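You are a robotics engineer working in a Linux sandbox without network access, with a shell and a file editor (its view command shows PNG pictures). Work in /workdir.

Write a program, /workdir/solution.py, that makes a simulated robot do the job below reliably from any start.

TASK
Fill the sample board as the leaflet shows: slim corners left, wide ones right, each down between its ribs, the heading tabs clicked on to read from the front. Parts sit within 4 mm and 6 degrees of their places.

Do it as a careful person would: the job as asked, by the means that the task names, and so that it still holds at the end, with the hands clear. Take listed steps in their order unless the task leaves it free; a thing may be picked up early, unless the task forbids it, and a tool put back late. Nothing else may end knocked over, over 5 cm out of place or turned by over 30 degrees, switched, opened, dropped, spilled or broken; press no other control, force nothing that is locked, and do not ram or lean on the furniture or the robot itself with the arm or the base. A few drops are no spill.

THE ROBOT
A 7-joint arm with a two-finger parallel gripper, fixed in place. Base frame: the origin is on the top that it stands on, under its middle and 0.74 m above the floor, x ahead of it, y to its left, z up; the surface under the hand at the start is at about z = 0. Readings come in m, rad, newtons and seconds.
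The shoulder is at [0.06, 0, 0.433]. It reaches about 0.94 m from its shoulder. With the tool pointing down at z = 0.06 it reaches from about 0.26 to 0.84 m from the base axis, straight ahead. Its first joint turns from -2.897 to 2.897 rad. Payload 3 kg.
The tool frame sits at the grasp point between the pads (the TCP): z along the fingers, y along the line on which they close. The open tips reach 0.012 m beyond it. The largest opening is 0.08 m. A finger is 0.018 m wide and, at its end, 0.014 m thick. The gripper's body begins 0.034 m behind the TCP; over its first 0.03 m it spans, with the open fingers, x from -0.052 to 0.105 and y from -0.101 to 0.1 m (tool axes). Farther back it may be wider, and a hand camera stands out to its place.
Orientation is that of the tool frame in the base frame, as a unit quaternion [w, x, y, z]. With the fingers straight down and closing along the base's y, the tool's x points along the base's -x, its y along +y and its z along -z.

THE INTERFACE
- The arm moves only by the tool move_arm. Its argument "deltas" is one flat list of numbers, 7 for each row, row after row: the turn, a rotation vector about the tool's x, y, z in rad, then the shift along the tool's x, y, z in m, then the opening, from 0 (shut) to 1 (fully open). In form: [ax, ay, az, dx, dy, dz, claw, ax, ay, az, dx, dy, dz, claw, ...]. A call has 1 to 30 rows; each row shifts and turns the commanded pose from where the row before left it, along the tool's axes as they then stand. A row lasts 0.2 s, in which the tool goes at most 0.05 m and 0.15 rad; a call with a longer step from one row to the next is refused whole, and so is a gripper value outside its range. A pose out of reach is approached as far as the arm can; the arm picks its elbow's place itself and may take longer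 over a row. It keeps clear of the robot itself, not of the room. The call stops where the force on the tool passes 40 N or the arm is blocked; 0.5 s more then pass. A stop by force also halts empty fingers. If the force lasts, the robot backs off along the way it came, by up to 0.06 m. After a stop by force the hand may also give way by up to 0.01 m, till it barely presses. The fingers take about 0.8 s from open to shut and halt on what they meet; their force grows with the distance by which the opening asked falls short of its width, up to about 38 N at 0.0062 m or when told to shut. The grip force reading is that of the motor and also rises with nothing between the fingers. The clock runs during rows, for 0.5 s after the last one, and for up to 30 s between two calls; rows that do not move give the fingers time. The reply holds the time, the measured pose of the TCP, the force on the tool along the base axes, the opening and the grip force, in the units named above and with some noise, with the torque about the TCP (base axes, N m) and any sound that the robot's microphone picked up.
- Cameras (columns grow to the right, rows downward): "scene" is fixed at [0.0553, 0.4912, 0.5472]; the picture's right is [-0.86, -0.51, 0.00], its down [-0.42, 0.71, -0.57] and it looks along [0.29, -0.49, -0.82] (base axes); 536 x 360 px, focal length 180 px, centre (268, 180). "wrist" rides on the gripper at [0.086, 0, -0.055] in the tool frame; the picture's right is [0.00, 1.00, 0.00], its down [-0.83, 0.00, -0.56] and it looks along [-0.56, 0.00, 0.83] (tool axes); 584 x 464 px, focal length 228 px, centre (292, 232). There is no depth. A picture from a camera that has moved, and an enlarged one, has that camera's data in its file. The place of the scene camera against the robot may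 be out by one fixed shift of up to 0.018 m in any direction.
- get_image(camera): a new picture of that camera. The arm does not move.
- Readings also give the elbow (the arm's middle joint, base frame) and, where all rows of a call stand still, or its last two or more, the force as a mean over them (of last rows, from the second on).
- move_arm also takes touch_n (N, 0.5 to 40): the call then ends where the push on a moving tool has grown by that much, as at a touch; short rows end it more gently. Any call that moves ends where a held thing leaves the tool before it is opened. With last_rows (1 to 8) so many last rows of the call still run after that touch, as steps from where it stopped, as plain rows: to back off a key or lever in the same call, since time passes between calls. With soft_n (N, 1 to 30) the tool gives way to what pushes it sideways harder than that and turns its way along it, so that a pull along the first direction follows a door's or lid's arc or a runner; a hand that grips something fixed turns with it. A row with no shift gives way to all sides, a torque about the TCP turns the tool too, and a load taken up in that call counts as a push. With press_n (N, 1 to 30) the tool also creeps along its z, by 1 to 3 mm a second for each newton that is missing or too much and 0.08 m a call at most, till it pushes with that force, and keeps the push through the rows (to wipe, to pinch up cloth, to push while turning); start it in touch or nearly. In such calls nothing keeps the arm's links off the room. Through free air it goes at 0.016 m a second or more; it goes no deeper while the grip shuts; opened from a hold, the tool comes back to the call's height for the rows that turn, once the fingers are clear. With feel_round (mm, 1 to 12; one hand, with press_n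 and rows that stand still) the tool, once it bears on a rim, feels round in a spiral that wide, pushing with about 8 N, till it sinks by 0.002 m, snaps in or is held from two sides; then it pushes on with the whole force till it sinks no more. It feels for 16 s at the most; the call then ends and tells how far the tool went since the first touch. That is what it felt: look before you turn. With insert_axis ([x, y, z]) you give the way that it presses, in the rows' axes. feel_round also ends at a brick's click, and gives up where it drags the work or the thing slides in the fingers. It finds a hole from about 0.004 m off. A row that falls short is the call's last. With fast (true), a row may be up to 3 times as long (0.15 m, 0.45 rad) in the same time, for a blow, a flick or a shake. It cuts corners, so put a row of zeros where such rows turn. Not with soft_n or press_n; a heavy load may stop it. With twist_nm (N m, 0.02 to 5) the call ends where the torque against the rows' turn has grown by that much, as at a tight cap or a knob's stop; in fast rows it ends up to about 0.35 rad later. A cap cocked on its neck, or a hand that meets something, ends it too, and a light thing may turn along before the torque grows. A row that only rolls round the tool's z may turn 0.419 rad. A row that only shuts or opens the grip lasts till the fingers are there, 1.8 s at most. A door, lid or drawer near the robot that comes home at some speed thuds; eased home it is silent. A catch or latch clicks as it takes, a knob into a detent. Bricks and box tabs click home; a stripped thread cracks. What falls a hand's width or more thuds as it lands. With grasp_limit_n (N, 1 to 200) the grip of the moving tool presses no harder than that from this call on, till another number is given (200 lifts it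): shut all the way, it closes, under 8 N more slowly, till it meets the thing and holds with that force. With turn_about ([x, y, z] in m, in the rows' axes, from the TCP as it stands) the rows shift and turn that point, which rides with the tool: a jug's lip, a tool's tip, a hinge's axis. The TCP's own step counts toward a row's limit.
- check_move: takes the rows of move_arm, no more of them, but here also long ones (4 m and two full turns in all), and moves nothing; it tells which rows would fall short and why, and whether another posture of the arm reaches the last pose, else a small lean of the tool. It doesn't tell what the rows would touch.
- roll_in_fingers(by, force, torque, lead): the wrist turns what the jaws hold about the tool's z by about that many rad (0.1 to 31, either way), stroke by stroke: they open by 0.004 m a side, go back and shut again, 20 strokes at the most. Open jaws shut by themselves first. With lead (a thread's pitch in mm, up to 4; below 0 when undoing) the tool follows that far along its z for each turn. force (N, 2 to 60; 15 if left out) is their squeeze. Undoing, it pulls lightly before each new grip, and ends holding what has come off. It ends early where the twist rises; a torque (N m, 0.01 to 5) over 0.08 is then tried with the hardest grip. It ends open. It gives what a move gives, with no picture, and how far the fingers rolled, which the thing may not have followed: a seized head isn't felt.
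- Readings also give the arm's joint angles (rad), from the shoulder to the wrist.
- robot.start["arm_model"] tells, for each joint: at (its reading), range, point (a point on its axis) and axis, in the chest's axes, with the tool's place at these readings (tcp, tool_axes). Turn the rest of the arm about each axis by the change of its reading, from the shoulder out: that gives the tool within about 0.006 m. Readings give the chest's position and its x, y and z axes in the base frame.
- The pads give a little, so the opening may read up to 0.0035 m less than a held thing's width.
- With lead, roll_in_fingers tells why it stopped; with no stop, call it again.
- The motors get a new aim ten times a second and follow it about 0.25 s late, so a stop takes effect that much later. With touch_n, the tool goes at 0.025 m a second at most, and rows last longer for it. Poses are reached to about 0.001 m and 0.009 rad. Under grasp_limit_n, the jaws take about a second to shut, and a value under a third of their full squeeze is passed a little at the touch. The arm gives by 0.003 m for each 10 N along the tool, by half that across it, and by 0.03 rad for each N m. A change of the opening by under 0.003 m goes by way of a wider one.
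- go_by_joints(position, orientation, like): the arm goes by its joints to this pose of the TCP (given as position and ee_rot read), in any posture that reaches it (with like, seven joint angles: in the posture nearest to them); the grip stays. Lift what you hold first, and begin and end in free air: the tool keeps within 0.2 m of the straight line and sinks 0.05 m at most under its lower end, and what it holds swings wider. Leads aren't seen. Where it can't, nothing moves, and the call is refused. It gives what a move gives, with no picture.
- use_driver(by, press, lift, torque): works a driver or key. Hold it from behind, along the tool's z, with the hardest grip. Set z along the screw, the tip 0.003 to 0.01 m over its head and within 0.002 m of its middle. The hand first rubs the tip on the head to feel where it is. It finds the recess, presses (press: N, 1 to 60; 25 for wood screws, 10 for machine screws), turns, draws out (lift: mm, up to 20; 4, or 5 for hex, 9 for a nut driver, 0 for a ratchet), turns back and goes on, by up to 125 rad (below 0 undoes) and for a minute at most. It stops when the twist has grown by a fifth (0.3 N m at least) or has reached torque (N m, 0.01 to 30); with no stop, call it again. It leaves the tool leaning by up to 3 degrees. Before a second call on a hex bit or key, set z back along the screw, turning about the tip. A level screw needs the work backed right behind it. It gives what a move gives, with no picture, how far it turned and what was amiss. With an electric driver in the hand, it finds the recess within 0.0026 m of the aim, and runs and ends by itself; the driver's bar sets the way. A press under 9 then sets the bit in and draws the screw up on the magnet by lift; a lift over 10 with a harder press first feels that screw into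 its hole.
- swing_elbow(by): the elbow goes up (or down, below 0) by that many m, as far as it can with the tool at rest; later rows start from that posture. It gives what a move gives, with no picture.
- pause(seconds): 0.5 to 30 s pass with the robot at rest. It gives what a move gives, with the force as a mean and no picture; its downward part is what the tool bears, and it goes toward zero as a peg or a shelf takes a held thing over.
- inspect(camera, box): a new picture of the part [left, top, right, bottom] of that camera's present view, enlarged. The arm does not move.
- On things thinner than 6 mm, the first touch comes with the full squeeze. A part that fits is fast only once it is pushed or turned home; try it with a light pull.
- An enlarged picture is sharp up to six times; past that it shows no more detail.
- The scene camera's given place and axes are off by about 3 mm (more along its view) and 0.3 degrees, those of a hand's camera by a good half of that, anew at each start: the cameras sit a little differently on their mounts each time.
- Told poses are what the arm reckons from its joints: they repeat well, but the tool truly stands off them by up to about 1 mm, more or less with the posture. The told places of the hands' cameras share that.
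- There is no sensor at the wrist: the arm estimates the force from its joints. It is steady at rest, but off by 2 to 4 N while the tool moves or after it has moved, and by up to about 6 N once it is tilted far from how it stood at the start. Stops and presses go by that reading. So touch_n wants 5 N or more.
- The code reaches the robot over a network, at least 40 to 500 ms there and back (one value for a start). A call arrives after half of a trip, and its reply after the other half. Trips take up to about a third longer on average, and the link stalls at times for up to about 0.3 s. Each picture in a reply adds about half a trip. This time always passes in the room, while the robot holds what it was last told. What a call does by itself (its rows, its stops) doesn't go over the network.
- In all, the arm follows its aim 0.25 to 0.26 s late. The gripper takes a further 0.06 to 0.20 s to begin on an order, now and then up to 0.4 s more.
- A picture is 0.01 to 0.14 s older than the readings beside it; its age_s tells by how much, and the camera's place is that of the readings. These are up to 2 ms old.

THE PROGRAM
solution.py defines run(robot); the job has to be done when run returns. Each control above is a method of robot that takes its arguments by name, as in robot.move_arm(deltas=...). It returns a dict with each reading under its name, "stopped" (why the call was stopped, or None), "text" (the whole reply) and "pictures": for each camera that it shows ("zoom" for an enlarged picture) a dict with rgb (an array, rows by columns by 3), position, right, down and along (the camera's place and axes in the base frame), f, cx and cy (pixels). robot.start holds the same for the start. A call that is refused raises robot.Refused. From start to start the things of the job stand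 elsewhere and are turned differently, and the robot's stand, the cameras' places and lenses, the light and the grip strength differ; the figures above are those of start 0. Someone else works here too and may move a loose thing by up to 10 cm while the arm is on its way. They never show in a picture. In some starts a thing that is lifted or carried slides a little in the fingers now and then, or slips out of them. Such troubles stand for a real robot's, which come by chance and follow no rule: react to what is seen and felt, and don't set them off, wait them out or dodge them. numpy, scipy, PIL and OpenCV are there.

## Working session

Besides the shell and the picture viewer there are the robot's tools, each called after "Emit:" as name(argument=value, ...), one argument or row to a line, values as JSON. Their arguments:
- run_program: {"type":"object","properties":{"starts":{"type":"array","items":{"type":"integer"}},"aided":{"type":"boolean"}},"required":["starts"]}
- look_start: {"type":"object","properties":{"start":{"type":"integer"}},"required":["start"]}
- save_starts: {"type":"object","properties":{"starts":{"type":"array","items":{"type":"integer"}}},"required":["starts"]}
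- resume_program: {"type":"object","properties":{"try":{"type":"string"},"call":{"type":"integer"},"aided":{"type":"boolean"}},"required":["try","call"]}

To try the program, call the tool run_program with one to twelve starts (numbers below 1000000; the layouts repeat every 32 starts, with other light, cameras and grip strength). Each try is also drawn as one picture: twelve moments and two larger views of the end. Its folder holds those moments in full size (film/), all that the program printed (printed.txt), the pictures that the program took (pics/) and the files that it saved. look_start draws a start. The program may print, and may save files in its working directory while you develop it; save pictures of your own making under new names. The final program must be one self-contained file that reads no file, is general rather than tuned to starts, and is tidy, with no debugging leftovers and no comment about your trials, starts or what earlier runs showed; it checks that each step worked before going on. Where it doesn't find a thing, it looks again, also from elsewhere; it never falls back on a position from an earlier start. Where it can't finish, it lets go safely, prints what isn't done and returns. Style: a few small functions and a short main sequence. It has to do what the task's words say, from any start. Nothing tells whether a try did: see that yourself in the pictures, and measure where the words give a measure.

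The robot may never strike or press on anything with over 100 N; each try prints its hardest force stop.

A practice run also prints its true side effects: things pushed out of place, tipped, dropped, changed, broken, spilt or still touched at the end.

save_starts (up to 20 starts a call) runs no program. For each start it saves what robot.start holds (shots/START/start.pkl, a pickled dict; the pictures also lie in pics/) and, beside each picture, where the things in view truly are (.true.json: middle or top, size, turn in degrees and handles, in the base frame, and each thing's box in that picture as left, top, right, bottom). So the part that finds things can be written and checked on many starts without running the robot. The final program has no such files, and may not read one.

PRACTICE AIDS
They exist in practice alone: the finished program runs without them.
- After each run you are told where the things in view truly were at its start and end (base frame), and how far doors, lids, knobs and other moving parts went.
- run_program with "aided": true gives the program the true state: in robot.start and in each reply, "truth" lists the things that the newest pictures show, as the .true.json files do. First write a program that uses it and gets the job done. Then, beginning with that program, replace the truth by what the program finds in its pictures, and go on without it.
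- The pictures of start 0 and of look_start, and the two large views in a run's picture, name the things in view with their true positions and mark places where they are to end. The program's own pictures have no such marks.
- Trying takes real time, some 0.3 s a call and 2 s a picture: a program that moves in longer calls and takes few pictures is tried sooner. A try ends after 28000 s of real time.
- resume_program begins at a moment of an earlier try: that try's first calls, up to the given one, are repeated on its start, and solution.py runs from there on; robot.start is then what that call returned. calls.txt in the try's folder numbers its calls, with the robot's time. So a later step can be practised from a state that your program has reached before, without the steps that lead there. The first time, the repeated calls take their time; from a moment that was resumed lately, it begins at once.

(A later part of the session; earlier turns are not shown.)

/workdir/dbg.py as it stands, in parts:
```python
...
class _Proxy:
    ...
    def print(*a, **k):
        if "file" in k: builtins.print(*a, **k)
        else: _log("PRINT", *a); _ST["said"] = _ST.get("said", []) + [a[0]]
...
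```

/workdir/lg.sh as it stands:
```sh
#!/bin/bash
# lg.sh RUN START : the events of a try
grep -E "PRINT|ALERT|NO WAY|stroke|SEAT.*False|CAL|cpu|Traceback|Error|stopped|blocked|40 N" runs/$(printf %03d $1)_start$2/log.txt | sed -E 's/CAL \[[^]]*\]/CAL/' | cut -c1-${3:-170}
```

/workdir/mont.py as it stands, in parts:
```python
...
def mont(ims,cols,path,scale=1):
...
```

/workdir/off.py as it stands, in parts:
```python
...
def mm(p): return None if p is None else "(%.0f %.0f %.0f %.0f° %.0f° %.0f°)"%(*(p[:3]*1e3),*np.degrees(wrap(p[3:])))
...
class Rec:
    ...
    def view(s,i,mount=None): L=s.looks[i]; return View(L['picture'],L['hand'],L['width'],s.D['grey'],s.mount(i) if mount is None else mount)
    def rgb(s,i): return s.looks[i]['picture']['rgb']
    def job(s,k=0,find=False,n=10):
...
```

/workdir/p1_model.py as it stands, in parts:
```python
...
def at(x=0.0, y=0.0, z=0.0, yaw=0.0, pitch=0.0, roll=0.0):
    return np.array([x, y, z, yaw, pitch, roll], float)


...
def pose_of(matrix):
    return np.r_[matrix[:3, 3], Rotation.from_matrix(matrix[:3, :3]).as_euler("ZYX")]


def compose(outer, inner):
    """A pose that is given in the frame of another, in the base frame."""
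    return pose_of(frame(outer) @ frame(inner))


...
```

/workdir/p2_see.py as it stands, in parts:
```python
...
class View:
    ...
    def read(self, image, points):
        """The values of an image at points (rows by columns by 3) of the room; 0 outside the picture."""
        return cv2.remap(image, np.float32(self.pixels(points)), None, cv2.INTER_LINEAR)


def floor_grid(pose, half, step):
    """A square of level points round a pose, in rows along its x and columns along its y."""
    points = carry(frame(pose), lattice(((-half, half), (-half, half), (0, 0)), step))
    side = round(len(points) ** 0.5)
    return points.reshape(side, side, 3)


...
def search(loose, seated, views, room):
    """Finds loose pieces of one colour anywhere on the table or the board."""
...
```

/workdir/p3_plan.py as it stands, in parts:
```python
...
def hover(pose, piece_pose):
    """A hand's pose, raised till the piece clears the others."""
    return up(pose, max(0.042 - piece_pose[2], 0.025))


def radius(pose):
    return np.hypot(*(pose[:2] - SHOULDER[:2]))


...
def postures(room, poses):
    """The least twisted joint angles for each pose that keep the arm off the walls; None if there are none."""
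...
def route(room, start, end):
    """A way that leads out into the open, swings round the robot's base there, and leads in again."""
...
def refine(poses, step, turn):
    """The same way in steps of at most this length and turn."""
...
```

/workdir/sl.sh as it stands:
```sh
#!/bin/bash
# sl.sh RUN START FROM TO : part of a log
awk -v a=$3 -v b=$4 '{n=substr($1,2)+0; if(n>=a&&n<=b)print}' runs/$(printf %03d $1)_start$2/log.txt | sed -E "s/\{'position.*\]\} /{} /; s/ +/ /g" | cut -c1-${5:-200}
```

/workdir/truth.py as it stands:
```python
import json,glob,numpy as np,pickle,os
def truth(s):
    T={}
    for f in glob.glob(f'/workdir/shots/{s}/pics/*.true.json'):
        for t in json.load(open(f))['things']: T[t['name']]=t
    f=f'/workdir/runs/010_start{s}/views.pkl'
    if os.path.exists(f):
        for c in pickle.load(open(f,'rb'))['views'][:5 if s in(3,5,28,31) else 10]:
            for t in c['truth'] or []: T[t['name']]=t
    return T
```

View /workdir/runs/019_start21/film.png

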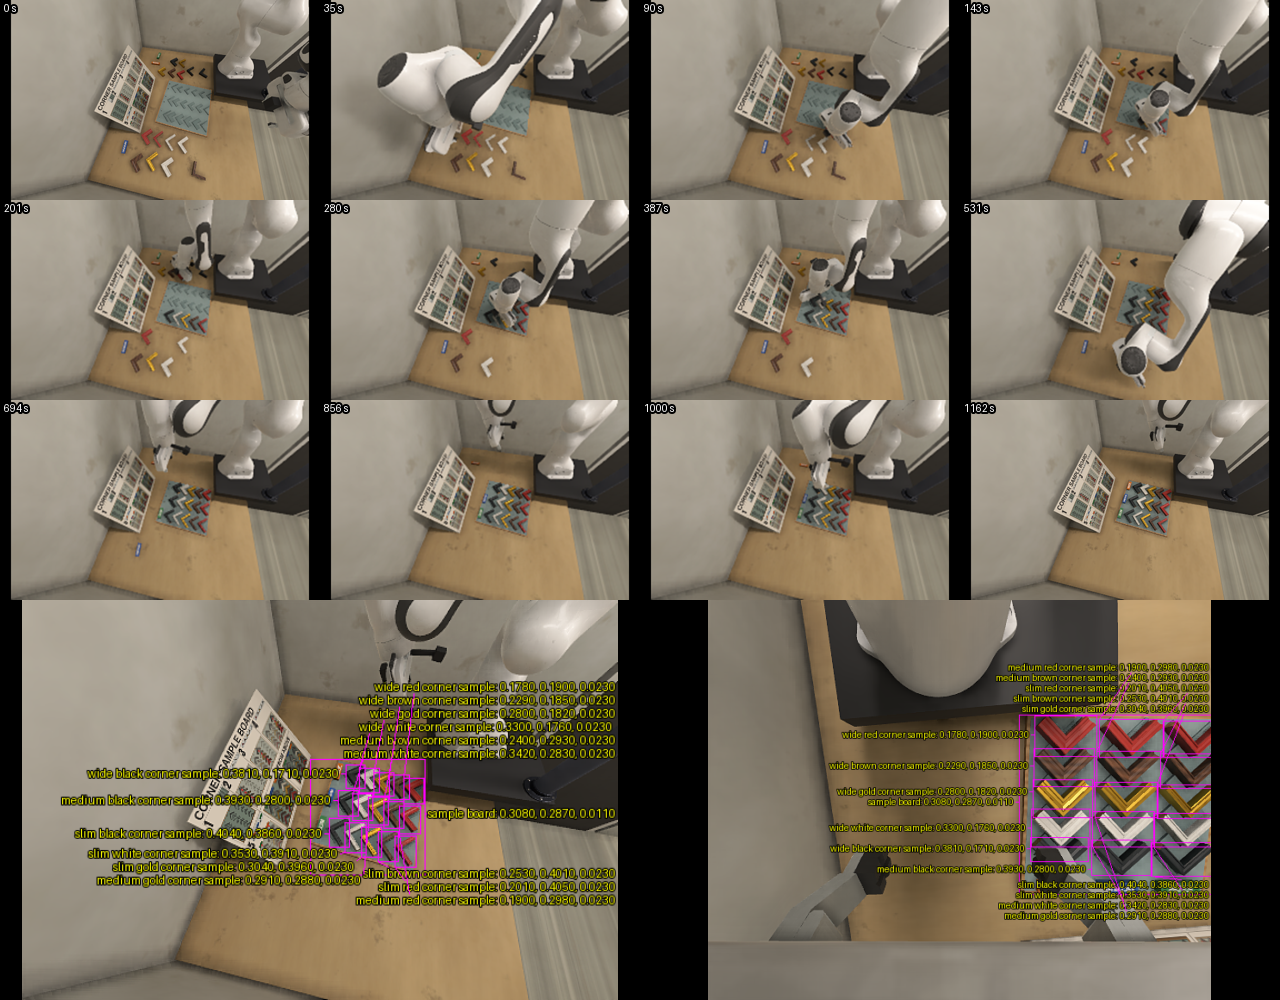

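```bash
cd /workdir && cat mont.py && cat > fin.py <<'EOF'
from off import *
# fin.py RUN STARTS : the board seen from above at the end, front at the bottom
run=int(sys.argv[1]); ims=[]
for s in sys.argv[2:]:
    R=Rec(run,int(s)); S=R.surveys[-1]; i=S['pic']-9+1
    v=R.view(i,S['mount']); g=floor_grid(compose(S['board'],at(z=.027)),.175,.001)[::-1,::-1]
    im=np.ascontiguousarray(v.read(R.rgb(i),g)); cv2.putText(im,s,(2,345),0,.5,(255,255,0),1); ims.append(im)
mont(ims,4,'v/a.png')
EOF
python fin.py 19 13 19 20 21; sed -i 's/SEAT.\*False/SEAT.*(corner|tab) False/' lg.sh; ./sl.sh 19 13 408 418 220;  ./sl.sh 19 19 255 264 220; ./sl.sh 19 20 272 281 220
```

```text
import sys,pickle,cv2,numpy as np
def mont(ims,cols,path,scale=1):
    ims=list(ims)
    h=max(i.shape[0] for i in ims); w=max(i.shape[1] for i in ims)
    ims=[np.pad(i,((0,h-i.shape[0]),(0,w-i.shape[1]),(0,0))) for i in ims]
    while len(ims)%cols: ims.append(np.zeros_like(ims[0]))
    M=np.vstack([np.hstack(ims[r:r+cols]) for r in range(0,len(ims),cols)])
    if scale!=1: M=cv2.resize(M,None,fx=scale,fy=scale,interpolation=cv2.INTER_AREA if scale<1 else cv2.INTER_CUBIC)
    cv2.imwrite(path,np.ascontiguousarray(M[...,::-1]))
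[408] move_arm 3 [529.3, 636.5, 61.5] w65.5 F [-2.0, 0.0, 0.0] q4 0.90 side -24 t626 
[409] go_by_joints 0 [492.8, 611.5, 61.2] w65.5 F [-4.0, 3.0, 0.0] q4 1.24 side -28 t628 
[410] go_by_joints 0 [456.4, 587.4, 61.4] w65.5 F [-4.0, -0.0, 1.0] q4 1.48 side -36 t629 
[411] go_by_joints 0 [449.0, 474.5, 61.4] w65.5 F [-3.0, 1.0, 1.0] q4 1.89 side -50 t630 
[412] go_by_joints 0 [426.4, 370.9, 61.4] w65.5 F [-2.0, -1.0, -1.0] q4 2.20 side -65 t632 
[413] go_by_joints 0 [391.2, 277.7, 62.3] w65.5 F [-4.0, 0.0, -0.0] q4 2.48 side -99 t633 
[414] go_by_joints 0 [347.7, 199.0, 62.3] w65.5 F [-2.0, -2.0, 1.0] q4 2.70 side -132 t635 
[415] go_by_joints 0 [290.8, 159.3, 61.5] w65.5 F [-5.0, 1.0, 0.0] q4 2.88 side -139 t636 
[416] REFUSED go_by_joints it found no way there; nothing moved
[416] PRINT Trying again: the arm finds no way.
[417] move_arm 2 {'touch_n': 8} [291.7, 159.2, 41.2] w65.5 F [-2.0, -3.0, 4.0] q4 2.83 side -143 t638 stopped in row 2: the force on the tool changed by as much as was asked 
[418] move_arm 1 [290.4, 160.0, 41.9] w74.2 F [-4.0, -2.0, 1.0] q4 2.84 side -142 t639 
[255] move_arm 1 [510.2, 467.0, 20.4] w64.9 F [-0.0, 0.0, 3.0] q4 1.62 side -41 t323 
[256] move_arm 3 [511.4, 468.5, 62.1] w64.9 F [1.0, -2.0, 2.0] q4 1.68 side -39 t324 
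[257] go_by_joints 0 [455.5, 468.5, 62.4] w64.9 F [2.0, -0.0, 0.0] q4 1.85 side -44 t325 
[258] go_by_joints 0 [434.9, 361.9, 63.2] w64.9 F [2.0, -0.0, 1.0] q4 2.17 side -53 t326 
[259] go_by_joints 0 [399.4, 267.0, 63.2] w64.9 F [-1.0, 0.0, 1.0] q4 2.45 side -79 t328 
[260] go_by_joints 0 [355.7, 187.5, 64.2] w64.9 F [0.0, -0.0, 1.0] q4 2.69 side -120 t329 
[261] go_by_joints 0 [314.5, 161.1, 64.3] w64.9 F [0.0, 1.0, -0.0] q4 2.81 side -134 t330 
[262] go_by_joints 0 [273.3, 134.7, 64.1] w64.9 F [1.0, -1.0, 0.0] q4 2.93 side -134 t331 
[263] REFUSED go_by_joints it found no way there; nothing moved
[263] PRINT Trying again: the arm finds no way.
[264] move_arm 2 {'touch_n': 8} [272.6, 135.1, 39.0] w64.9 F [1.0, -1.0, 2.0] q4 2.88 side -137 t333 stopped in row 2: the force on the tool changed by as much as was asked 
[272] move_arm 1 [516.6, 361.8, 21.4] w65.2 F [-1.0, 1.0, -2.0] q4 1.88 side -48 t370 
[273] move_arm 3 [516.3, 362.2, 62.3] w65.2 F [0.0, 2.0, -2.0] q4 1.94 side -42 t371 
[274] go_by_joints 0 [450.0, 362.0, 62.1] w65.2 F [1.0, 1.0, -2.0] q4 2.13 side -51 t372 
[275] go_by_joints 0 [450.6, 218.2, 62.9] w65.2 F [2.0, 1.0, -0.0] q4 2.38 side -58 t374 
[276] go_by_joints 0 [431.0, 101.6, 63.5] w65.2 F [0.0, 1.0, -1.0] q4 2.54 side -57 t375 
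[277] go_by_joints 0 [409.4, 9.0, 63.7] w65.2 F [2.0, 1.0, -2.0] q4 2.62 side -44 t376 
[278] go_by_joints 0 [350.7, 7.5, 64.3] w65.2 F [1.0, 1.0, -2.0] q4 2.79 side -78 t378 
[279] go_by_joints 0 [292.2, 6.8, 64.0] w65.2 F [1.0, 1.0, -2.0] q4 2.92 side -109 t379 
[280] REFUSED go_by_joints it found no way there; nothing moved
[280] PRINT Trying again: the arm finds no way.
[281] move_arm 2 {'touch_n': 8} [291.9, 6.4, 39.7] w65.2 F [1.0, 1.0, -0.0] q4 2.87 side -105 t381 stopped in row 2: the force on the tool changed by as much as was asked 
```

View /workdir/v/a.png

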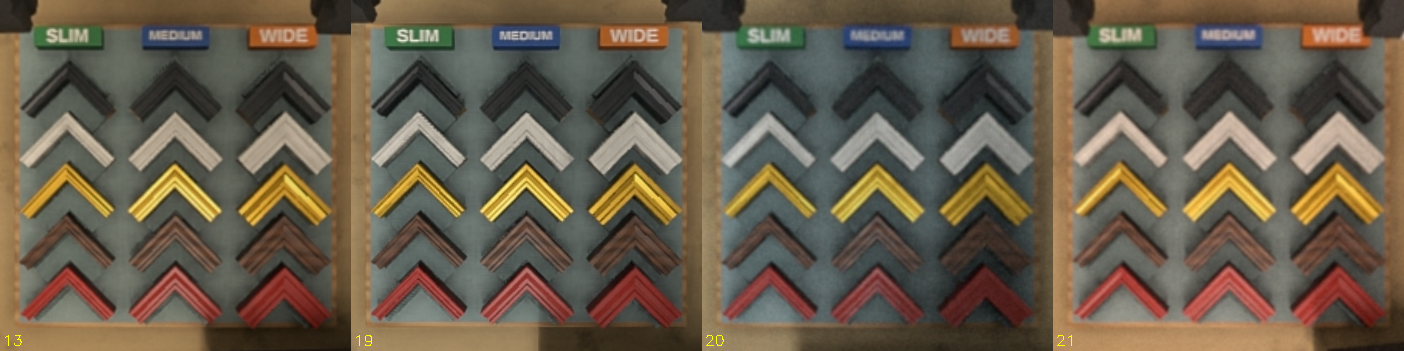

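```bash
cd /workdir && grep -E "CHOOSE wide (red|brown)|POSTURE" runs/019_start13/log.txt runs/019_start19/log.txt runs/019_start20/log.txt | cut -c1-230; grep -h -B1 -A1 "REFUSED" runs/01[5-8]*/log.txt | cut -c1-150 | head -50; grep -n "go_by_joints" runs/019_start20/calls.txt | sed -n '1,1p'; sed -n '278,282p' runs/019_start20/calls.txt | cut -c1-400
```

```text
runs/019_start13/log.txt:[39] POSTURE [ 1.27 -0.01 -1.4   2.53 -0.07  1.12 -0.06] [ 0.9  -0.   -1.03  2.53 -0.06  1.12 -0.06]
runs/019_start13/log.txt:[86] POSTURE [ 0.02  0.55 -0.    2.74 -0.01 -0.15 -0.49] [ 0.03  0.56 -0.09  2.72 -0.31 -0.14 -0.24]
runs/019_start13/log.txt:[96] POSTURE [ 0.67  0.55  0.    2.73  0.01 -0.14 -0.01] [ 0.66  0.56  0.07  2.72  0.27 -0.14 -0.22]
runs/019_start13/log.txt:[154] POSTURE [ 1.28 -0.01 -1.41  2.53 -0.07  1.12 -0.06] [ 0.78 -0.   -0.9   2.53 -0.06  1.11 -0.07]
runs/019_start13/log.txt:[159] POSTURE [-1.61 -0.01  1.48  2.53 -0.05  1.12 -0.09] [-1.3   0.    1.17  2.52 -0.06  1.12 -0.08]
runs/019_start13/log.txt:[227] POSTURE [ 0.02  0.55 -0.    2.74  0.   -0.15 -3.49] [ 0.05  0.56 -0.13  2.72 -0.46 -0.15 -3.11]
runs/019_start13/log.txt:[228] POSTURE [ 0.39  0.55 -0.    2.74  0.01 -0.15 -3.26] [ 0.41  0.56 -0.11  2.72 -0.38 -0.15 -2.93]
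runs/019_start13/log.txt:[229] POSTURE [ 0.76  0.55 -0.01  2.74 -0.01 -0.15 -3.01] [ 0.78  0.55 -0.09  2.73 -0.3  -0.15 -2.77]
runs/019_start13/log.txt:[241] POSTURE [ 0.93  0.56  0.01  2.73  0.01 -0.15 -2.01] [ 0.9   0.57  0.1   2.72  0.31 -0.15 -2.26]
runs/019_start13/log.txt:[243] POSTURE [ 0.57  0.56 -0.    2.73  0.   -0.15 -0.44] [ 0.54  0.56  0.11  2.71  0.4  -0.14 -0.77]
runs/019_start13/log.txt:[244] POSTURE [ 0.38  0.56  0.    2.73  0.01 -0.15  0.34] [ 0.37  0.56  0.1   2.72  0.39 -0.15  0.04]
runs/019_start13/log.txt:[255] POSTURE [ 0.42  0.55 -0.    2.74 -0.   -0.15 -0.16] [ 0.44  0.56 -0.09  2.72 -0.32 -0.14  0.1 ]
runs/019_start13/log.txt:[256] POSTURE [ 0.56  0.55  0.    2.74  0.   -0.15 -0.86] [ 0.57  0.55 -0.07  2.72 -0.28 -0.14 -0.63]
runs/019_start13/log.txt:[344] POSTURE [ 0.03  0.55 -0.01  2.73 -0.01 -0.14 -0.74] [ 0.02  0.56  0.06  2.73  0.26 -0.14 -0.95]
runs/019_start13/log.txt:[352] CHOOSE wide red corner at (553.9 497.8 0.0 133.8°) grasp (33.0 2.2 20.1 -90.0° 17° 0°) w 0.066 to (246.7 136.5 19.0 134.2°)
runs/019_start13/log.txt:[394] CHOOSE wide brown corner at (561.3 641.8 0.0 116.9°) grasp (9.2 33.0 20.1 -180.0° 17° 0°) w 0.066 to goal
runs/019_start13/log.txt:[463] POSTURE [ 1.28 -0.01 -1.41  2.53 -0.07  1.12 -0.06] [ 0.58 -0.   -0.71  2.53 -0.06  1.12 -0.07]
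runs/019_start13/log.txt:[466] CHOOSE wide brown corner at (320.8 178.1 18.8 133.8° -14° 0°) grasp (33.0 11.0 18.0 -90.0°) w 0.066 to (350.0 0.0 0.0 134.1°)
runs/019_start13/log.txt:[486] CHOOSE wide brown corner at (348.2 0.5 0.0 134.1°) grasp (33.0 9.2 20.1 -90.0° 17° 0°) w 0.066 to goal
runs/019_start13/log.txt:[521] POSTURE [ 0.6   0.55  0.    2.73  0.01 -0.15 -0.19] [ 0.59  0.56  0.07  2.73  0.27 -0.15 -0.39]
runs/019_start13/log.txt:[556] POSTURE [ 0.11  0.55 -0.    2.73  0.01 -0.14 -0.69] [ 0.13  0.56 -0.09  2.72 -0.3  -0.14 -0.43]
runs/019_start13/log.txt:[735] POSTURE [ 1.27 -0.01 -1.41  2.53 -0.07  1.12 -0.06] [ 0.76 -0.   -0.89  2.53 -0.06  1.11 -0.07]
runs/019_start19/log.txt:[40] POSTURE [ 0.06 -0.   -0.18  2.53 -0.09  1.11 -0.11] [-0.26 -0.    0.14  2.53 -0.09  1.11 -0.12]
runs/019_start19/log.txt:[45] POSTURE [ 0.16 -0.   -0.28  2.53 -0.1   1.11 -0.11] [-0.15 -0.    0.04  2.53 -0.09  1.12 -0.11]
runs/019_start19/log.txt:[86] POSTURE [ 0.37  0.55  0.    2.74  0.   -0.15 -0.54] [ 0.39  0.56 -0.09  2.72 -0.33 -0.15 -0.27]
runs/019_start19/log.txt:[177] POSTURE [ 0.95  0.55 -0.    2.74 -0.01 -0.15  0.11] [ 0.92  0.56  0.1   2.72  0.35 -0.15 -0.18]
runs/019_start19/log.txt:[247] CHOOSE wide red corner at (541.5 485.4 0.0 135.8°) grasp (9.2 33.0 20.1 -180.0° 17° 0°) w 0.066 to (260.2 127.1 19.0 138.1°)
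runs/019_start19/log.txt:[310] POSTURE [ 0.19 -0.   -0.31  2.53 -0.09  1.11 -0.11] [-0.22 -0.    0.1   2.53 -0.09  1.11 -0.11]
runs/019_start19/log.txt:[313] CHOOSE wide red corner at (300.7 154.8 19.8 136.9°) grasp (11.0 33.0 18.0 -0.0°) w 0.066 to (350.0 0.0 0.0 138.3°)
runs/019_start19/log.txt:[315] POSTURE [ 0.2  -0.01 -0.31  2.53 -0.09  1.11 -0.11] [-0.16 -0.    0.04  2.53 -0.09  1.12 -0.11]
runs/019_start19/log.txt:[327] POSTURE [ 0.26  0.54 -0.01  2.74 -0.01 -0.14 -2.14] [ 0.26  0.55 -0.08  2.73 -0.33 -0.14 -1.88]
runs/019_start19/log.txt:[335] CHOOSE wide red corner at (348.7 1.2 0.0 138.8°) grasp (33.0 0.9 20.9 -90.0° 32° -0°) w 0.066 to (260.4 127.1 19.0 138.3°)
runs/019_start19/log.txt:[373] CHOOSE wide brown corner at (553.2 643.9 0.0 142.1°) grasp (33.0 12.8 20.1 90.0° 17° 0°) w 0.066 to (250.0 475.0 0.0 138.3°)
runs/019_start19/log.txt:[399] CHOOSE wide brown corner at (250.2 475.7 0.0 138.3°) grasp (33.0 9.2 20.1 -90.0° 17° 0°) w 0.066 to goal
runs/019_start19/log.txt:[467] POSTURE [ 0.1   0.55 -0.    2.73  0.01 -0.14 -0.76] [ 0.11  0.55 -0.08  2.73 -0.29 -0.14 -0.51]
runs/019_start19/log.txt:[610] POSTURE [ 0.12 -0.   -0.23  2.53 -0.09  1.11 -0.11] [-0.24 -0.01  0.13  2.53 -0.09  1.11 -0.11]
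runs/019_start19/log.txt:[615] POSTURE [ 0.21 -0.01 -0.33  2.53 -0.09  1.11 -0.11] [-0.14 -0.    0.03  2.53 -0.09  1.11 -0.11]
runs/019_start19/log.txt:[698] POSTURE [ 0.28 -0.01 -0.4   2.53 -0.09  1.11 -0.11] [-0.23 -0.    0.12  2.53 -0.09  1.11 -0.11]
runs/019_start20/log.txt:[42] POSTURE [-0.04 -0.02 -0.35  2.56 -0.23  1.08 -0.26] [-0.42 -0.02  0.02  2.56 -0.22  1.08 -0.27]
runs/019_start20/log.txt:[90] POSTURE [ 0.46  0.55  0.01  2.74 -0.   -0.15  0.84] [ 0.48  0.56 -0.09  2.73 -0.35 -0.15  1.12]
runs/019_start20/log.txt:[101] POSTURE [ 0.08  0.55  0.    2.73  0.01 -0.14 -0.74] [ 0.06  0.55  0.08  2.73  0.3  -0.14 -0.97]
runs/019_start20/log.txt:[237] POSTURE [ 0.48  0.55  0.    2.74  0.01 -0.15 -0.34] [ 0.48  0.56 -0.08  2.73 -0.31 -0.14 -0.08]
runs/019_start20/log.txt:[238] POSTURE [ 0.48  0.55  0.    2.77  0.01 -0.18 -0.34] [ 0.51  0.55 -0.1   2.76 -0.3  -0.18 -0.08]
runs/019_start20/log.txt:[245] POSTURE [ 0.48  0.56  0.    2.73  0.01 -0.15 -0.34] [ 0.5   0.56 -0.09  2.73 -0.3  -0.15 -0.08]
runs/019_start20/log.txt:[249] POSTURE [-0.73  0.55  0.    2.8   0.01 -0.21 -1.71] [-0.67  0.56 -0.15  2.78 -0.42 -0.21 -1.36]
runs/019_start20/log.txt:[264] CHOOSE wide red corner at (539.9 385.2 0.0 136.4°) grasp (2.2 33.0 20.1 -180.0° 17° 0°) w 0.066 to (257.5 27.0 19.0 136.4°)
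runs/019_start20/log.txt:[329] POSTURE [-0.05 -0.02 -0.35  2.56 -0.23  1.08 -0.26] [-0.4  -0.02 -0.    2.56 -0.22  1.08 -0.27]
runs/019_start20/log.txt:[331] CHOOSE wide red corner at (314.0 29.8 19.5 136.9°) grasp (33.0 9.2 20.1 -90.0° 17° 0°) w 0.066 to (325.0 -100.0 0.0 136.4°)
runs/019_start20/log.txt:[352] CHOOSE wide red corner at (324.8 -100.3 0.0 136.7°) grasp (7.1 33.0 21.0 -180.0° 40° 0°) w 0.066 to (249.4 26.8 19.0 136.4°)
runs/019_start20/log.txt:[393] CHOOSE wide brown corner at (576.1 491.9 0.0 100.6°) grasp (33.0 9.2 20.1 -90.0° 17° 0°) w 0.066 to goal
runs/019_start20/log.txt:[616] POSTURE [-0.13 -0.02 -0.19  2.49 -0.11  0.91 -0.26] [-0.4  -0.02  0.09  2.49 -0.1   0.91 -0.26]
runs/019_start20/log.txt:[617] POSTURE [-0.09 -0.02 -0.31  2.56 -0.23  1.08 -0.26] [-0.44 -0.03  0.04  2.56 -0.22  1.08 -0.27]
[319]   go_by_joints 0  [278.6, -25.8, 68.0] w79.3 F [-0.0, -1.0, -0.0] q4 2.97 side -23 t478  
[320] REFUSED go_by_joints it found no way there; nothing moved
[321]   move_arm 2  [280.1, -23.9, 69.0] w79.3 F [-0.0, -0.0, 1.0] q4 2.87 side -79 t481 stopped in row 1: the arm was blocked (forearm on something o
1:1 1.3 s go_by_joints
278 377.5 s go_by_joints
279 379.0 s go_by_joints
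280 381.1 s move_arm
281 382.1 s move_arm
282 383.5 s move_arm
```

```bash
cd /workdir && ./sl.sh 19 21 578 640 200 | grep -v -E "go_by_joints|press_n"; ./sl.sh 19 21 735 770 200 | grep -v -E "go_by_joints|press_n"; ./sl.sh 19 21 815 885 200 | grep -v -E "go_by_joints|press_n"
```

```text
[583] refit wide tab pic 89 score 0.86 moved (0.0 3.0 0.0 0.9°) err None true-goal None
[584] move_arm 2 {'touch_n': 8} [583.8, -43.5, 15.4] w79.6 F [1.0, -2.0, 0.0] q4 2.14 side -4 t748 
[585] move_arm 1 [583.8, -43.5, 15.4] w67.3 F [2.0, -2.0, 1.0] q4 2.14 side -4 t750 
[586] move_arm 3 [584.1, -43.3, 56.9] w67.3 F [0.0, -2.0, -2.0] q4 2.19 side -1 t751 
[593] held wide tab pic 90 score 0.99 moved (1.8 0.0 0.0 0.0°) err None true-goal None
[594] move_arm 1 {'touch_n': 8} [439.9, 167.2, 39.7] w67.3 F [1.0, -1.0, 1.0] q4 2.52 side 3 t760 
[595] move_arm 8 {'touch_n': 8} [440.3, 167.4, 37.1] w67.3 F [0.0, 0.0, 1.0] q4 2.52 side 3 t762 stopped in row 4: the force on the tool changed by as much as was asked 
[614] SEAT wide tab False (2.6 -1.7 8.0 -0.0°) False
[614] PRINT The wide tab does not sit right and is taken anew.
[615] move_arm 2 [439.7, 167.7, 53.5] w67.3 F [1.0, -1.0, -1.0] q4 2.54 side 4 t789 
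[616] move_arm 1 [439.8, 167.6, 56.7] w67.3 F [1.0, -1.0, -3.0] q4 2.55 side 4 t789 
[622] move_arm 2 {'touch_n': 8} [584.0, -43.6, 15.5] w67.3 F [2.0, -1.0, 2.0] q4 2.14 side -1 t799 
[623] move_arm 1 [583.9, -43.6, 15.4] w76.4 F [1.0, -0.0, 1.0] q4 2.14 side -1 t800 
[624] move_arm 3 [583.4, -43.3, 57.2] w76.4 F [1.0, -1.0, -3.0] q4 2.20 side -2 t801 
[625] refit wide tab pic 91 score 0.88 moved (1.5 0.0 0.0 -0.3°) err None true-goal None
[628] move_arm 1 [453.4, -43.4, 56.6] w80.0 F [2.0, -1.0, 0.0] q4 2.60 side -1 t805 
[633] refit board pic 92 score 0.32 moved (-1.5 2.0 0.0 -0.3°) err None true-goal None
[735] move_arm 2 {'touch_n': 8} [513.8, -34.2, 15.0] w80.0 F [1.0, -0.0, 1.0] q4 2.36 side -3 t936 
[736] move_arm 1 [513.9, -34.1, 15.2] w67.6 F [2.0, -1.0, 0.0] q4 2.36 side -3 t938 
[737] move_arm 3 [512.2, -35.3, 56.6] w67.6 F [0.0, -1.0, -3.0] q4 2.43 side -4 t939 
[743] held wide tab pic 114 score 0.95 moved (2.0 0.0 0.0 0.0°) err None true-goal None
[744] move_arm 1 {'touch_n': 8} [439.6, 168.0, 40.0] w67.6 F [1.0, -1.0, 1.0] q4 2.52 side 2 t947 
[745] move_arm 8 {'touch_n': 8} [440.4, 167.2, 36.7] w67.6 F [1.0, -1.0, 0.0] q4 2.52 side 0 t949 stopped in row 6: the force on the tool changed by as much as was asked 
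[764] SEAT wide tab False (2.7 -2.6 7.5 -0.0°) False
[764] PRINT The wide tab does not sit right and is taken anew.
[765] move_arm 2 [439.1, 168.1, 52.7] w67.6 F [1.0, -2.0, -2.0] q4 2.54 side 1 t976 
[766] move_arm 1 [439.8, 167.7, 56.6] w67.6 F [3.0, -0.0, -2.0] q4 2.55 side 2 t977 
[816] POSTURE [-0.76 -0. 0.77 2.53 0.06 1.12 0.06] [-0.44 -0. 0.46 2.53 0.06 1.12 0.07]
[819] FOUND slim red:=; slim brown:=; slim gold:=; slim white:=; slim black:=; medium red:=; medium brown:=; medium gold:=; medium white:=; medium black:=; wide red:=; wide brown:=; wide gold:=; wide 
[819] CHOOSE wide tab at (515.1 -36.7 0.0 -3.0°) grasp (0.0 0.0 15.0 90.0°) w 0.068 to goal
[826] refit wide tab pic 126 score 0.94 moved (-0.5 2.8 0.0 0.0°) err None true-goal None
[827] move_arm 2 {'touch_n': 8} [514.3, -34.2, 14.2] w79.6 F [1.0, -2.0, 0.0] q4 2.36 side -0 t1051 
[828] move_arm 1 [514.3, -34.2, 14.2] w67.6 F [0.0, -2.0, -1.0] q4 2.36 side -0 t1053 
[829] move_arm 3 [514.1, -34.0, 58.1] w67.6 F [1.0, -1.0, -3.0] q4 2.43 side 1 t1054 
[835] held wide tab pic 127 score 0.97 moved (3.3 0.0 0.0 0.0°) err None true-goal None
[835] PRINT The wide tab does not sit right and is taken anew.
[836] move_arm 1 [439.6, 167.1, 56.3] w67.6 F [2.0, 0.0, -2.0] q4 2.55 side 2 t1062 
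[841] move_arm 2 {'touch_n': 8} [514.6, -35.0, 15.5] w67.6 F [1.0, -1.0, -0.0] q4 2.36 side -3 t1070 
[842] move_arm 1 [514.6, -34.9, 15.6] w76.6 F [1.0, -1.0, -1.0] q4 2.36 side -3 t1072 
[843] move_arm 3 [514.8, -34.7, 57.3] w76.6 F [1.0, -1.0, -2.0] q4 2.43 side -5 t1073 
[844] refit wide tab pic 128 score 0.91 moved (1.5 -0.5 0.0 -0.3°) err None true-goal None
[844] CHOOSE wide tab at (516.1 -34.5 0.0 -3.3°) grasp (0.0 0.0 15.0 90.0°) w 0.068 to goal
[846] move_arm 1 [455.1, -35.2, 57.3] w79.6 F [2.0, 0.0, -2.0] q4 2.60 side -3 t1076 
[849] refit wide tab pic 129 score 0.93 moved (-0.5 0.3 0.0 0.0°) err None true-goal None
[850] move_arm 2 {'touch_n': 8} [515.2, -34.5, 15.7] w79.6 F [1.0, -2.0, 0.0] q4 2.36 side 1 t1080 
[851] move_arm 1 [515.3, -34.4, 15.8] w67.5 F [1.0, -1.0, 0.0] q4 2.36 side 1 t1081 
[852] move_arm 3 [515.9, -34.1, 56.7] w67.5 F [3.0, -1.0, -2.0] q4 2.42 side 1 t1082 
[858] held wide tab pic 130 score 0.97 moved (1.2 0.0 0.0 0.0°) err None true-goal None
[859] move_arm 1 {'touch_n': 8} [439.4, 166.7, 39.7] w67.5 F [1.0, -1.0, -1.0] q4 2.52 side 2 t1091 
[860] move_arm 8 {'touch_n': 8} [440.3, 167.3, 37.4] w67.5 F [0.0, -2.0, 0.0] q4 2.52 side 1 t1093 stopped in row 6: the force on the tool changed by as much as was asked 
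[875] SEAT wide tab True (-3.2 -0.2 1.1 0.1°) True
[876] move_arm 1 [436.3, 167.0, 30.1] w76.4 F [2.0, -0.0, -1.0] q4 2.52 side -2 t1115 
[877] move_arm 2 [436.5, 165.2, 54.0] w76.4 F [2.0, -1.0, -3.0] q4 2.56 side 2 t1116 
[878] move_arm 1 [435.9, 167.4, 59.0] w76.4 F [3.0, -0.0, -2.0] q4 2.56 side -4 t1117 
[879] refit wide tab pic 131 score 0.97 moved (0.5 -0.8 0.0 0.3°) err None true-goal None
[880] move_arm 1 [435.9, 167.3, 58.9] w80.0 F [1.0, -0.0, -2.0] q4 2.56 side -4 t1118 
[883] refit board pic 132 score 0.21 moved (-2.0 2.0 0.0 -0.4°) err None true-goal None
```

```bash
cd /workdir && cat > t25.py <<'EOF'
from off import *
import re
rows=[]
for d in sorted(glob.glob('runs/01[6-9]_start*')+glob.glob('runs/02*_start*')):
    try: R=Rec(int(d[5:8]),int(d.split('start')[1]))
    except Exception: continue
    held=None; n=0
    for l in open(d+'/log.txt'):
        m=re.search(r'held +(.*) pic (\d+) score (\S+) moved \((\S+)',l)
        if m: held=(m[1],int(m[2]),float(m[4])); n=0
        if 'press_n' in l: n+=1
        if 'CHOOSE' in l: held=None
        m=re.search(r'SEAT (.*) (True|False) \((\S+) (\S+) (\S+)',l)
        if m and held and held[0]==m[1]:
            H=R.looks[held[1]]['hand']; p=pose_of(H); o=np.array([float(m[3]),float(m[4])])
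            ox=o@[np.cos(p[3]),np.sin(p[3])]; oy=o@[-np.sin(p[3]),np.cos(p[3])]
            rows.append((d[5:],m[1],m[2],held[2],ox,oy,p[4],n,np.degrees(p[3])))
for r in rows:
    if 'tab' in r[1]: print('%s %s %s held %.1f seat x %.1f y %.1f pitch %.2f presses %d yaw %.0f'%r)
C=np.array([r[3:] for r in rows if 'tab' not in r[1] and r[2]=='True'])
print(len(C),'corner held mean/std',C[:,0].mean(),C[:,0].std(),'seat',C[:,1].mean(),C[:,1].std(),np.corrcoef(C[:,0],C[:,1])[0,1],'presses',np.bincount(C[:,4].astype(int)))
EOF
python t25.py
```

```text
017_start10 slim tab True held -0.5 seat x -0.6 y 0.3 pitch -0.01 presses 1 yaw 5
017_start10 medium tab True held -0.5 seat x -0.5 y 1.1 pitch 0.00 presses 1 yaw 4
017_start10 slim tab True held -0.2 seat x 1.7 y -0.1 pitch 0.00 presses 1 yaw 4
017_start2 slim tab True held -1.5 seat x 0.1 y -0.1 pitch 0.00 presses 1 yaw -3
017_start2 wide tab True held -2.5 seat x -0.4 y 0.3 pitch 0.00 presses 1 yaw -1
017_start5 slim tab True held 0.2 seat x -1.0 y -0.3 pitch 0.00 presses 1 yaw -1
017_start5 medium tab True held 0.5 seat x -0.9 y -0.3 pitch -0.00 presses 1 yaw -1
017_start5 wide tab True held -2.8 seat x -0.6 y 0.1 pitch 0.00 presses 1 yaw -1
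017_start5 medium tab True held -0.5 seat x -0.4 y 0.8 pitch -0.00 presses 1 yaw -1
017_start5 medium tab False held -1.2 seat x 1.6 y -0.9 pitch 0.00 presses 2 yaw -1
017_start5 wide tab False held -2.0 seat x 1.8 y -0.5 pitch 0.00 presses 2 yaw 0
017_start7 slim tab True held -0.2 seat x -0.4 y -1.3 pitch -0.00 presses 1 yaw -2
017_start7 medium tab True held -1.0 seat x -0.6 y -1.1 pitch -0.00 presses 2 yaw -1
018_start10 slim tab True held -1.8 seat x 0.6 y 0.4 pitch -0.00 presses 0 yaw 4
018_start10 medium tab True held -0.8 seat x -0.8 y 1.0 pitch 0.30 presses 0 yaw 4
018_start10 wide tab True held -2.3 seat x -0.4 y 0.7 pitch 0.00 presses 0 yaw 4
018_start2 slim tab True held -2.0 seat x 2.3 y 0.3 pitch -0.00 presses 7 yaw -3
018_start2 medium tab True held 0.5 seat x -0.1 y 0.2 pitch -0.00 presses 1 yaw -4
018_start2 wide tab True held 0.0 seat x -0.9 y -0.3 pitch 0.00 presses 0 yaw -3
018_start5 slim tab True held -0.8 seat x -0.8 y 0.2 pitch -0.00 presses 1 yaw -1
018_start5 medium tab True held -0.5 seat x -0.4 y 0.8 pitch -0.00 presses 0 yaw -1
018_start5 wide tab True held -1.2 seat x 0.1 y 0.9 pitch 0.00 presses 0 yaw -1
018_start7 slim tab True held -0.5 seat x -0.2 y -0.9 pitch 0.00 presses 0 yaw -0
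018_start7 medium tab True held 1.0 seat x -0.0 y 1.4 pitch 0.55 presses 0 yaw 180
018_start7 wide tab True held -1.2 seat x -0.3 y -0.9 pitch 0.00 presses 1 yaw -1
019_start13 slim tab True held -0.8 seat x -0.3 y -0.9 pitch 0.00 presses 1 yaw -1
019_start13 medium tab True held -1.2 seat x 0.1 y -0.4 pitch -0.00 presses 0 yaw -1
019_start13 wide tab True held -1.0 seat x -1.5 y -2.5 pitch -0.00 presses 17 yaw -1
019_start19 slim tab True held -1.5 seat x 0.4 y -0.1 pitch 0.00 presses 0 yaw 3
019_start19 medium tab True held -0.5 seat x -0.0 y -0.7 pitch -0.00 presses 0 yaw 3
019_start19 wide tab True held -2.5 seat x -0.0 y -0.8 pitch 0.00 presses 0 yaw 3
019_start20 slim tab True held 0.2 seat x -1.1 y 0.5 pitch -0.00 presses 1 yaw 1
019_start20 medium tab True held -2.0 seat x 0.4 y 0.1 pitch 0.70 presses 0 yaw 1
019_start20 wide tab True held 0.8 seat x -2.4 y -0.7 pitch -0.00 presses 15 yaw 1
019_start21 slim tab True held -1.5 seat x 0.6 y 0.2 pitch 0.00 presses 0 yaw -5
019_start21 medium tab True held -0.5 seat x 0.2 y -0.1 pitch 0.00 presses 0 yaw -5
019_start21 wide tab False held 1.8 seat x 2.7 y -1.5 pitch 0.00 presses 19 yaw -5
019_start21 wide tab False held 2.0 seat x 2.9 y -2.4 pitch 0.00 presses 19 yaw -5
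019_start21 wide tab True held 1.2 seat x -3.2 y -0.5 pitch 0.00 presses 15 yaw -5
169 corner held mean/std -0.2591715976331361 0.9220772921422747 seat 0.5030935131751635 0.6913061484426317 -0.4389419605180633 presses [87 67 14  1]
```

```bash
cd /workdir && for s in 13 19 20 21; do grep CAL runs/019_start$s/log.txt; echo; done; for s in 2 5 7 10; do grep CAL runs/018_start$s/log.txt | cut -c1-120 | head -5; echo; done
```

```text
[24] CAL [-0.1  2.9 -0.1 -1.  -1.  -1.7] (303.7 243.5 0.0 -0.9°) 0.085
[137] CAL [ 0.1  2.5 -0.1 -2.1 -1.  -3.3] (303.6 243.7 0.0 -0.8°) 0.078
[446] CAL [ 0.   2.9 -0.1 -1.2 -1.2 -2.5] (303.7 243.5 0.0 -0.9°) 0.078
[719] CAL [ 0.1  2.7 -0.3 -1.6 -0.8 -2.5] (303.4 242.4 0.0 -1.2°) 0.104

[26] CAL [-1.6  0.3  2.6 -0.8  2.2  5.7] (309.6 237.9 0.0 3.1°) 0.065
[292] CAL [-1.1  0.5  2.8  0.6  1.7  4.2] (309.6 238.1 0.0 3.3°) 0.125
[592] CAL [-1.3  0.5  2.7  0.1  2.9  3.1] (309.5 238.1 0.0 3.2°) 0.081
[681] CAL [-1.1  0.1  3.  -1.1  1.9  2.1] (309.5 237.7 0.0 3.2°) 0.113

[26] CAL [ 1.6  0.9 -3.8  0.9 -0.3  0.1] (324.2 136.6 0.0 1.4°) 0.078
[311] CAL [ 1.4  0.7 -3.9  1.   0.1  0.4] (324.2 136.6 0.0 1.4°) 0.075
[600] CAL [ 1.1  0.7 -4.   0.9  0.6  2. ] (324.0 135.9 0.0 1.0°) 0.11

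[26] CAL [-1.8  2.2 -5.9  0.3  0.3  0.3] (309.4 287.6 0.0 -5.2°) 0.118
[263] CAL [-1.4  2.2 -6.   0.4 -0.1 -3.6] (309.9 287.6 0.0 -5.0°) 0.1
[533] CAL [-0.9  2.5 -5.8  1.3 -1.5 -2.8] (309.5 287.3 0.0 -5.0°) 0.093
[651] CAL [-1.5  2.8 -6.   1.8  0.3 -3. ] (309.5 287.2 0.0 -5.1°) 0.105
[708] CAL [-1.4  2.5 -6.   1.2  0.1 -3.4] (309.5 287.3 0.0 -5.0°) 0.149
[801] CAL [-1.2  2.8 -5.8  2.2 -0.4 -1.8] (309.5 287.3 0.0 -5.1°) 0.118
[901] CAL [-1.8  2.3 -6.   0.5  0.7 -2. ] (309.1 286.9 0.0 -5.3°) 0.125

[21] CAL [ 0.2  0.  -0.9  0.6 -5.  -2.9] (363.6 285.2 0.0 -3.3°) 0.111
[117] CAL [-0.3  0.1 -0.8  1.2 -3.5 -2.6] (363.6 285.4 0.0 -3.3°) 0.092
[216] CAL [-0.   0.  -0.5  0.9 -4.1 -2.5] (363.6 285.4 0.0 -3.3°) 0.098
[345] CAL [-0.1  0.1 -0.7  0.9 -3.8 -2.8] (363.5 285.3 0.0 -3.3°) 0.087
[531] CAL [-0.   0.4 -0.7  1.8 -3.8 -2.4] (363.7 285.4 0.0 -3.4°) 0.088

[22] CAL [ 0.4  1.5 -2.5  0.3  2.3  2.7] (367.2 -72.8 0.0 -1.1°) 0.081

[19] CAL [ 0.4 -0.9 -0.3  1.9 -4.4  1.7] (343.9 332.6 0.0 -0.7°) 0.076
[179] CAL [ 0.5 -1.  -0.1  1.4 -4.5  0.7] (343.8 332.8 0.0 -0.6°) 0.088
[356] CAL [ 0.  -1.   0.   1.5 -3.3  1.7] (343.9 332.9 0.0 -0.7°) 0.088
[495] CAL [ 0.3 -1.   0.1  1.6 -4.5  1.8] (344.0 332.8 0.0 -0.7°) 0.081
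[655] CAL [ 0.4 -1.3 -0.2  0.6 -3.8  1.2] (343.8 333.0 0.0 -0.7°) 0.09

[21] CAL [ 1.2  1.7 -0.9 -0.1 -1.3  1.6] (272.2 278.6 0.0 4.3°) 0.083
[143] CAL [ 0.8  1.5 -1.  -0.6  0.1  1.3] (272.1 278.6 0.0 4.4°) 0.073
[207] CAL [ 0.5  1.5 -1.  -0.5  0.7  0.4] (272.1 278.5 0.0 4.4°) 0.112
[386] CAL [ 0.7  1.6 -0.9 -0.2  0.2  0.3] (272.2 278.6 0.0 4.4°) 0.093
[462] CAL [ 0.9  1.7 -1.1  0.1 -0.4  0.2] (272.1 278.6 0.0 4.4°) 0.078
```

```bash
cd /workdir && cat > t26.py <<'EOF'
from off import *
for s,name,g,t,last in [(13,'wide brown corner',at(.0092,.033,.0201,-np.pi,.3),None,(290.8,159.3)),(19,'wide red corner',at(.0092,.033,.0201,-np.pi,.3),at(.2602,.1271,.019,np.radians(138.1)),0),(20,'wide red corner',at(.0022,.033,.0201,-np.pi,.3),at(.2575,.027,.019,np.radians(136.4)),0)]:
    R=Rec(19,s); job=R.job(0); p={p.name:p for p in job.pieces}[name]; t=p.goal if t is None else t
    a=hover(compose(p.pose,g),p.pose); b=hover(compose(t,g),t)
    first,*mid,last,_=route(job.room,a,b)
    for q in [*mid,*refine([last,b],.07,.6),compose(t,g)][-5:]:
        J=postures(job.room,q[None]); print(s,mm(q),None if J is None else J[0].round(2))
EOF
python t26.py; python - <<'EOF'
import pickle,glob
d=pickle.load(open(sorted(glob.glob('/workdir/shots/*/start.pkl'))[0],'rb'))
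print([j['range'] for j in d['arm_model']['joints']] if isinstance(d['arm_model'],dict) and 'joints' in d['arm_model'] else d['arm_model'])
EOF
grep -h "go_by_joints 0" runs/01[6-9]*/log.txt | grep -o "q4 [0-9.]*" | sort | uniq -c | tail -12
```

```text
13 (391 278 62 -48° 17° 0°) [0.14 0.66 0.44 2.48 0.23 0.13 1.11]
13 (348 199 62 -46° 17° 0°) [-0.11  0.62  0.47  2.7  -0.12  0.01  1.21]
13 (291 159 62 -46° 17° 0°) [-0.13  0.6   0.36  2.87 -0.35 -0.14  1.34]
13 (233 120 62 -46° 17° 0°) [ 0.35  0.67 -0.24  2.92 -1.04 -0.46  1.89]
13 (233 120 34 -46° 17° 0°) [ 0.18  0.76 -0.04  2.92 -0.67 -0.45  1.54]
19 (356 187 64 -42° 17° 0°) [-0.11  0.6   0.47  2.69 -0.01  0.06  1.04]
19 (314 161 64 -42° 17° 0°) [-0.17  0.59  0.43  2.81 -0.22 -0.04  1.16]
19 (273 135 64 -42° 17° 0°) [-0.14  0.58  0.29  2.92 -0.44 -0.15  1.29]
19 (231 109 64 -42° 17° 0°) [ 0.31  0.66 -0.26  2.92 -1.1  -0.42  1.84]
19 (231 109 39 -42° 17° 0°) [ 0.21  0.74 -0.12  2.92 -0.8  -0.43  1.56]
20 (410 9 64 -44° 17° 0°) [-0.26  0.52  0.23  2.62  0.32  0.25  0.39]
20 (351 8 64 -44° 17° 0°) [-0.46  0.51  0.34  2.79  0.07  0.11  0.54]
20 (292 6 64 -44° 17° 0°) [-0.56  0.52  0.23  2.92 -0.49 -0.01  0.91]
20 (233 5 64 -44° 17° 0°) [-0.17  0.62 -0.29  2.92 -1.27 -0.27  1.54]
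20 (233 5 39 -44° 17° 0°) [-0.14  0.73 -0.26  2.92 -0.98 -0.35  1.31]
{'at': [0.11519, -0.27611, 0.04992, 2.6543, 0.01902, 0.76306, 0.14923], 'range': [[-2.86234, 2.86234], [-1.72788, 1.72788], [-2.86234, 2.86234], [0.10472, 3.03687], [-2.86234, 2.86234], [-0.57596, 3.12414], [-3.64774, 2.07694]], 'point': [[0.06, 0.0, 0.0], [0.06, 0.0, 0.0], [-0.0256, -0.0099, 0.3041], [0.0527, 0.0033, 0.3265], [0.3739, 0.0532, 0.106], [0.3739, 0.0532, 0.106], [0.461, 0.0662, -0.0009]], 'axis': [[0.0, 0.0, 1.0], [-0.1149, 0.9934, 0.0], [-0.2707, -0.0313, 0.9621], [-0.1625, 0.9866, -0.0136], [0.6836, 0.1026, -0.7226], [-0.1489, 0.9889, -0.0004], [0.0003, -0.0004, -1.0]], 'slides': [False, False, False, False, False, False, False], 'tcp': [0.461, 0.0662, -0.1009], 'tool_axes': [[-1.0, -0.0003, -0.0003], [-0.0003, 1.0, -0.0004], [0.0003, -0.0004, -1.0]]}
     19 q4 2.88
     25 q4 2.89
      6 q4 2.90
      9 q4 2.91
     27 q4 2.92
      7 q4 2.93
      3 q4 2.94
      1 q4 2.95
      4 q4 2.96
      2 q4 2.97
      1 q4 2.99
      1 q4 3.03
```

```bash
cd /workdir && cat t13.py && cat > t27.py <<'EOF'
from off import *
A=[]
for d in sorted(glob.glob('runs/01[6-9]_start*')):
    try: R=Rec(int(d[5:8]),int(d.split('start')[1]))
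    except Exception: continue
    for i,L in R.looks.items():
        p=pose_of(L['hand'])
        if radius(p)<.3 and p[2]<.1:
            J=postures(None,p[None])
            if J is not None and abs(J[0,4])>.45: A.append((abs(J[0,4]),d[5:],mm(p),J[0].round(2)))
for a in sorted(A,key=lambda a:-a[0])[:25]: print(*a[1:])
EOF
python t27.py
```

```text
# which ending does each front slot have, over all layouts (bare room, board only)
from off import *
from truth import truth
class Bare(Room):
    def __init__(s,board):
        s.board=board; s.axes=at(yaw=board[3]); s.back=s.foot=2; s.left=2; s.right=-2; s.sides=(5,6); s.bare=s.draw_heights()
def board_of(s):
    t=truth(s)['sample board']; c=t['centre']; yaw=np.radians(t['yaw']+90)
    return at(c[0],c[1],0,wrap(yaw+np.pi*(np.cos(yaw-bearing(c))<0)))
def test(board):
    room=Bare(board); pieces=list_pieces(); out=[]
    for p in pieces: p.goal=compose(board,p.slot)
    for p in pieces:
        P=Planner(room,pieces,p,at(.4,0,.1,0,.3),[])
        e=next(((g,T) for g,T in P.endings() if P.can_hold(g,T)),None)
        if e is None: out.append(p.name+' NONE')
        elif e[1] is not p.goal:
            p.pose=e[1]; st=Planner(room,pieces,p,at(.4,0,.1,0,.3),[]).stroke(p.goal,(0,))
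            out.append('%s %.0f p%.2f%s'%(p.name[:-7],np.linalg.norm((e[1]-p.goal)[:2])*1e3,e[0].pose[4],'' if st else ' NOSTROKE'))
        p.pose=p.goal
    return out
if __name__=='__main__':
  for s in range(32):
    b=board_of(s); print(s,mm(b),test(b),flush=True)
017_start10 (176 163 78 4° 17° 0°) [ 0.24  0.52  0.14  2.92 -1.25 -0.02  1.54]
017_start10 (176 162 77 3° 17° -0°) [ 0.22  0.52  0.15  2.92 -1.24 -0.01  1.54]
017_start10 (175 163 76 18° 17° -0°) [ 0.24  0.5   0.2   2.92 -1.16  0.07  1.29]
017_start10 (233 52 62 41° 17° -0°) [ 0.63  0.55  0.1   2.92  1.16 -0.06 -1.16]
018_start5 (250 -52 62 44° 17° 0°) [ 0.1   0.61  0.15  2.91  1.12 -0.26 -1.61]
017_start5 (250 -49 62 43° 17° -0°) [ 0.12  0.61  0.14  2.92  1.1  -0.26 -1.56]
018_start5 (250 -52 62 43° 17° -1°) [ 0.14  0.61  0.12  2.92  1.1  -0.25 -1.56]
017_start5 (250 -49 61 44° 17° -0°) [ 0.12  0.61  0.14  2.92  1.09 -0.26 -1.56]
019_start20 (257 44 63 47° 17° -0°) [ 0.69  0.54 -0.04  2.92  0.95 -0.03 -1.11]
017_start5 (253 58 64 44° 17° -0°) [ 0.75  0.52 -0.05  2.92  0.94  0.   -1.01]
017_start10 (210 -107 60 35° 31° -0°) [ 0.64  0.73 -0.38  2.92  0.94  0.1  -1.29]
019_start20 (258 43 62 46° 17° -0°) [ 0.69  0.54 -0.05  2.92  0.92 -0.03 -1.09]
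018_start5 (254 58 62 44° 17° -0°) [ 0.72  0.52 -0.04  2.92  0.9  -0.   -0.99]
017_start5 (254 57 63 44° 17° 0°) [ 0.75  0.52 -0.07  2.92  0.9   0.01 -0.99]
018_start10 (308 -85 61 49° 40° -0°) [ 0.15  0.55 -0.23  2.67 -0.88  0.57 -0.04]
018_start5 (254 58 60 44° 17° 0°) [ 0.71  0.53 -0.04  2.92  0.87 -0.01 -0.96]
018_start7 (278 -98 59 -119° -14° 0°) [-0.1   0.63  0.09  2.92  0.78 -0.39  1.34]
018_start2 (237 168 62 -48° 17° 0°) [ 0.28  0.64  0.    2.92 -0.77 -0.39  1.84]
017_start10 (219 143 63 -41° 32° -0°) [-0.54  0.75  0.43  2.92 -0.77  0.    1.34]
018_start2 (236 168 62 -49° 18° -0°) [ 0.23  0.64  0.04  2.92 -0.75 -0.37  1.81]
019_start19 (270 138 63 137° 0° 0°) [ 1.01  0.66 -0.53  2.92 -0.74 -0.48 -1.14]
017_start10 (219 144 63 -41° 32° 0°) [-0.53  0.75  0.43  2.92 -0.74 -0.01  1.31]
019_start20 (307 44 61 47° 0° 0°) [-0.23  0.66  0.51  2.92  0.72 -0.48 -1.29]
019_start20 (308 44 60 47° 0° -0°) [-0.23  0.67  0.51  2.92  0.71 -0.48 -1.29]
019_start19 (240 -145 62 25° 17° 0°) [-0.07  0.57 -0.16  2.92  0.7  -0.14 -1.34]
```

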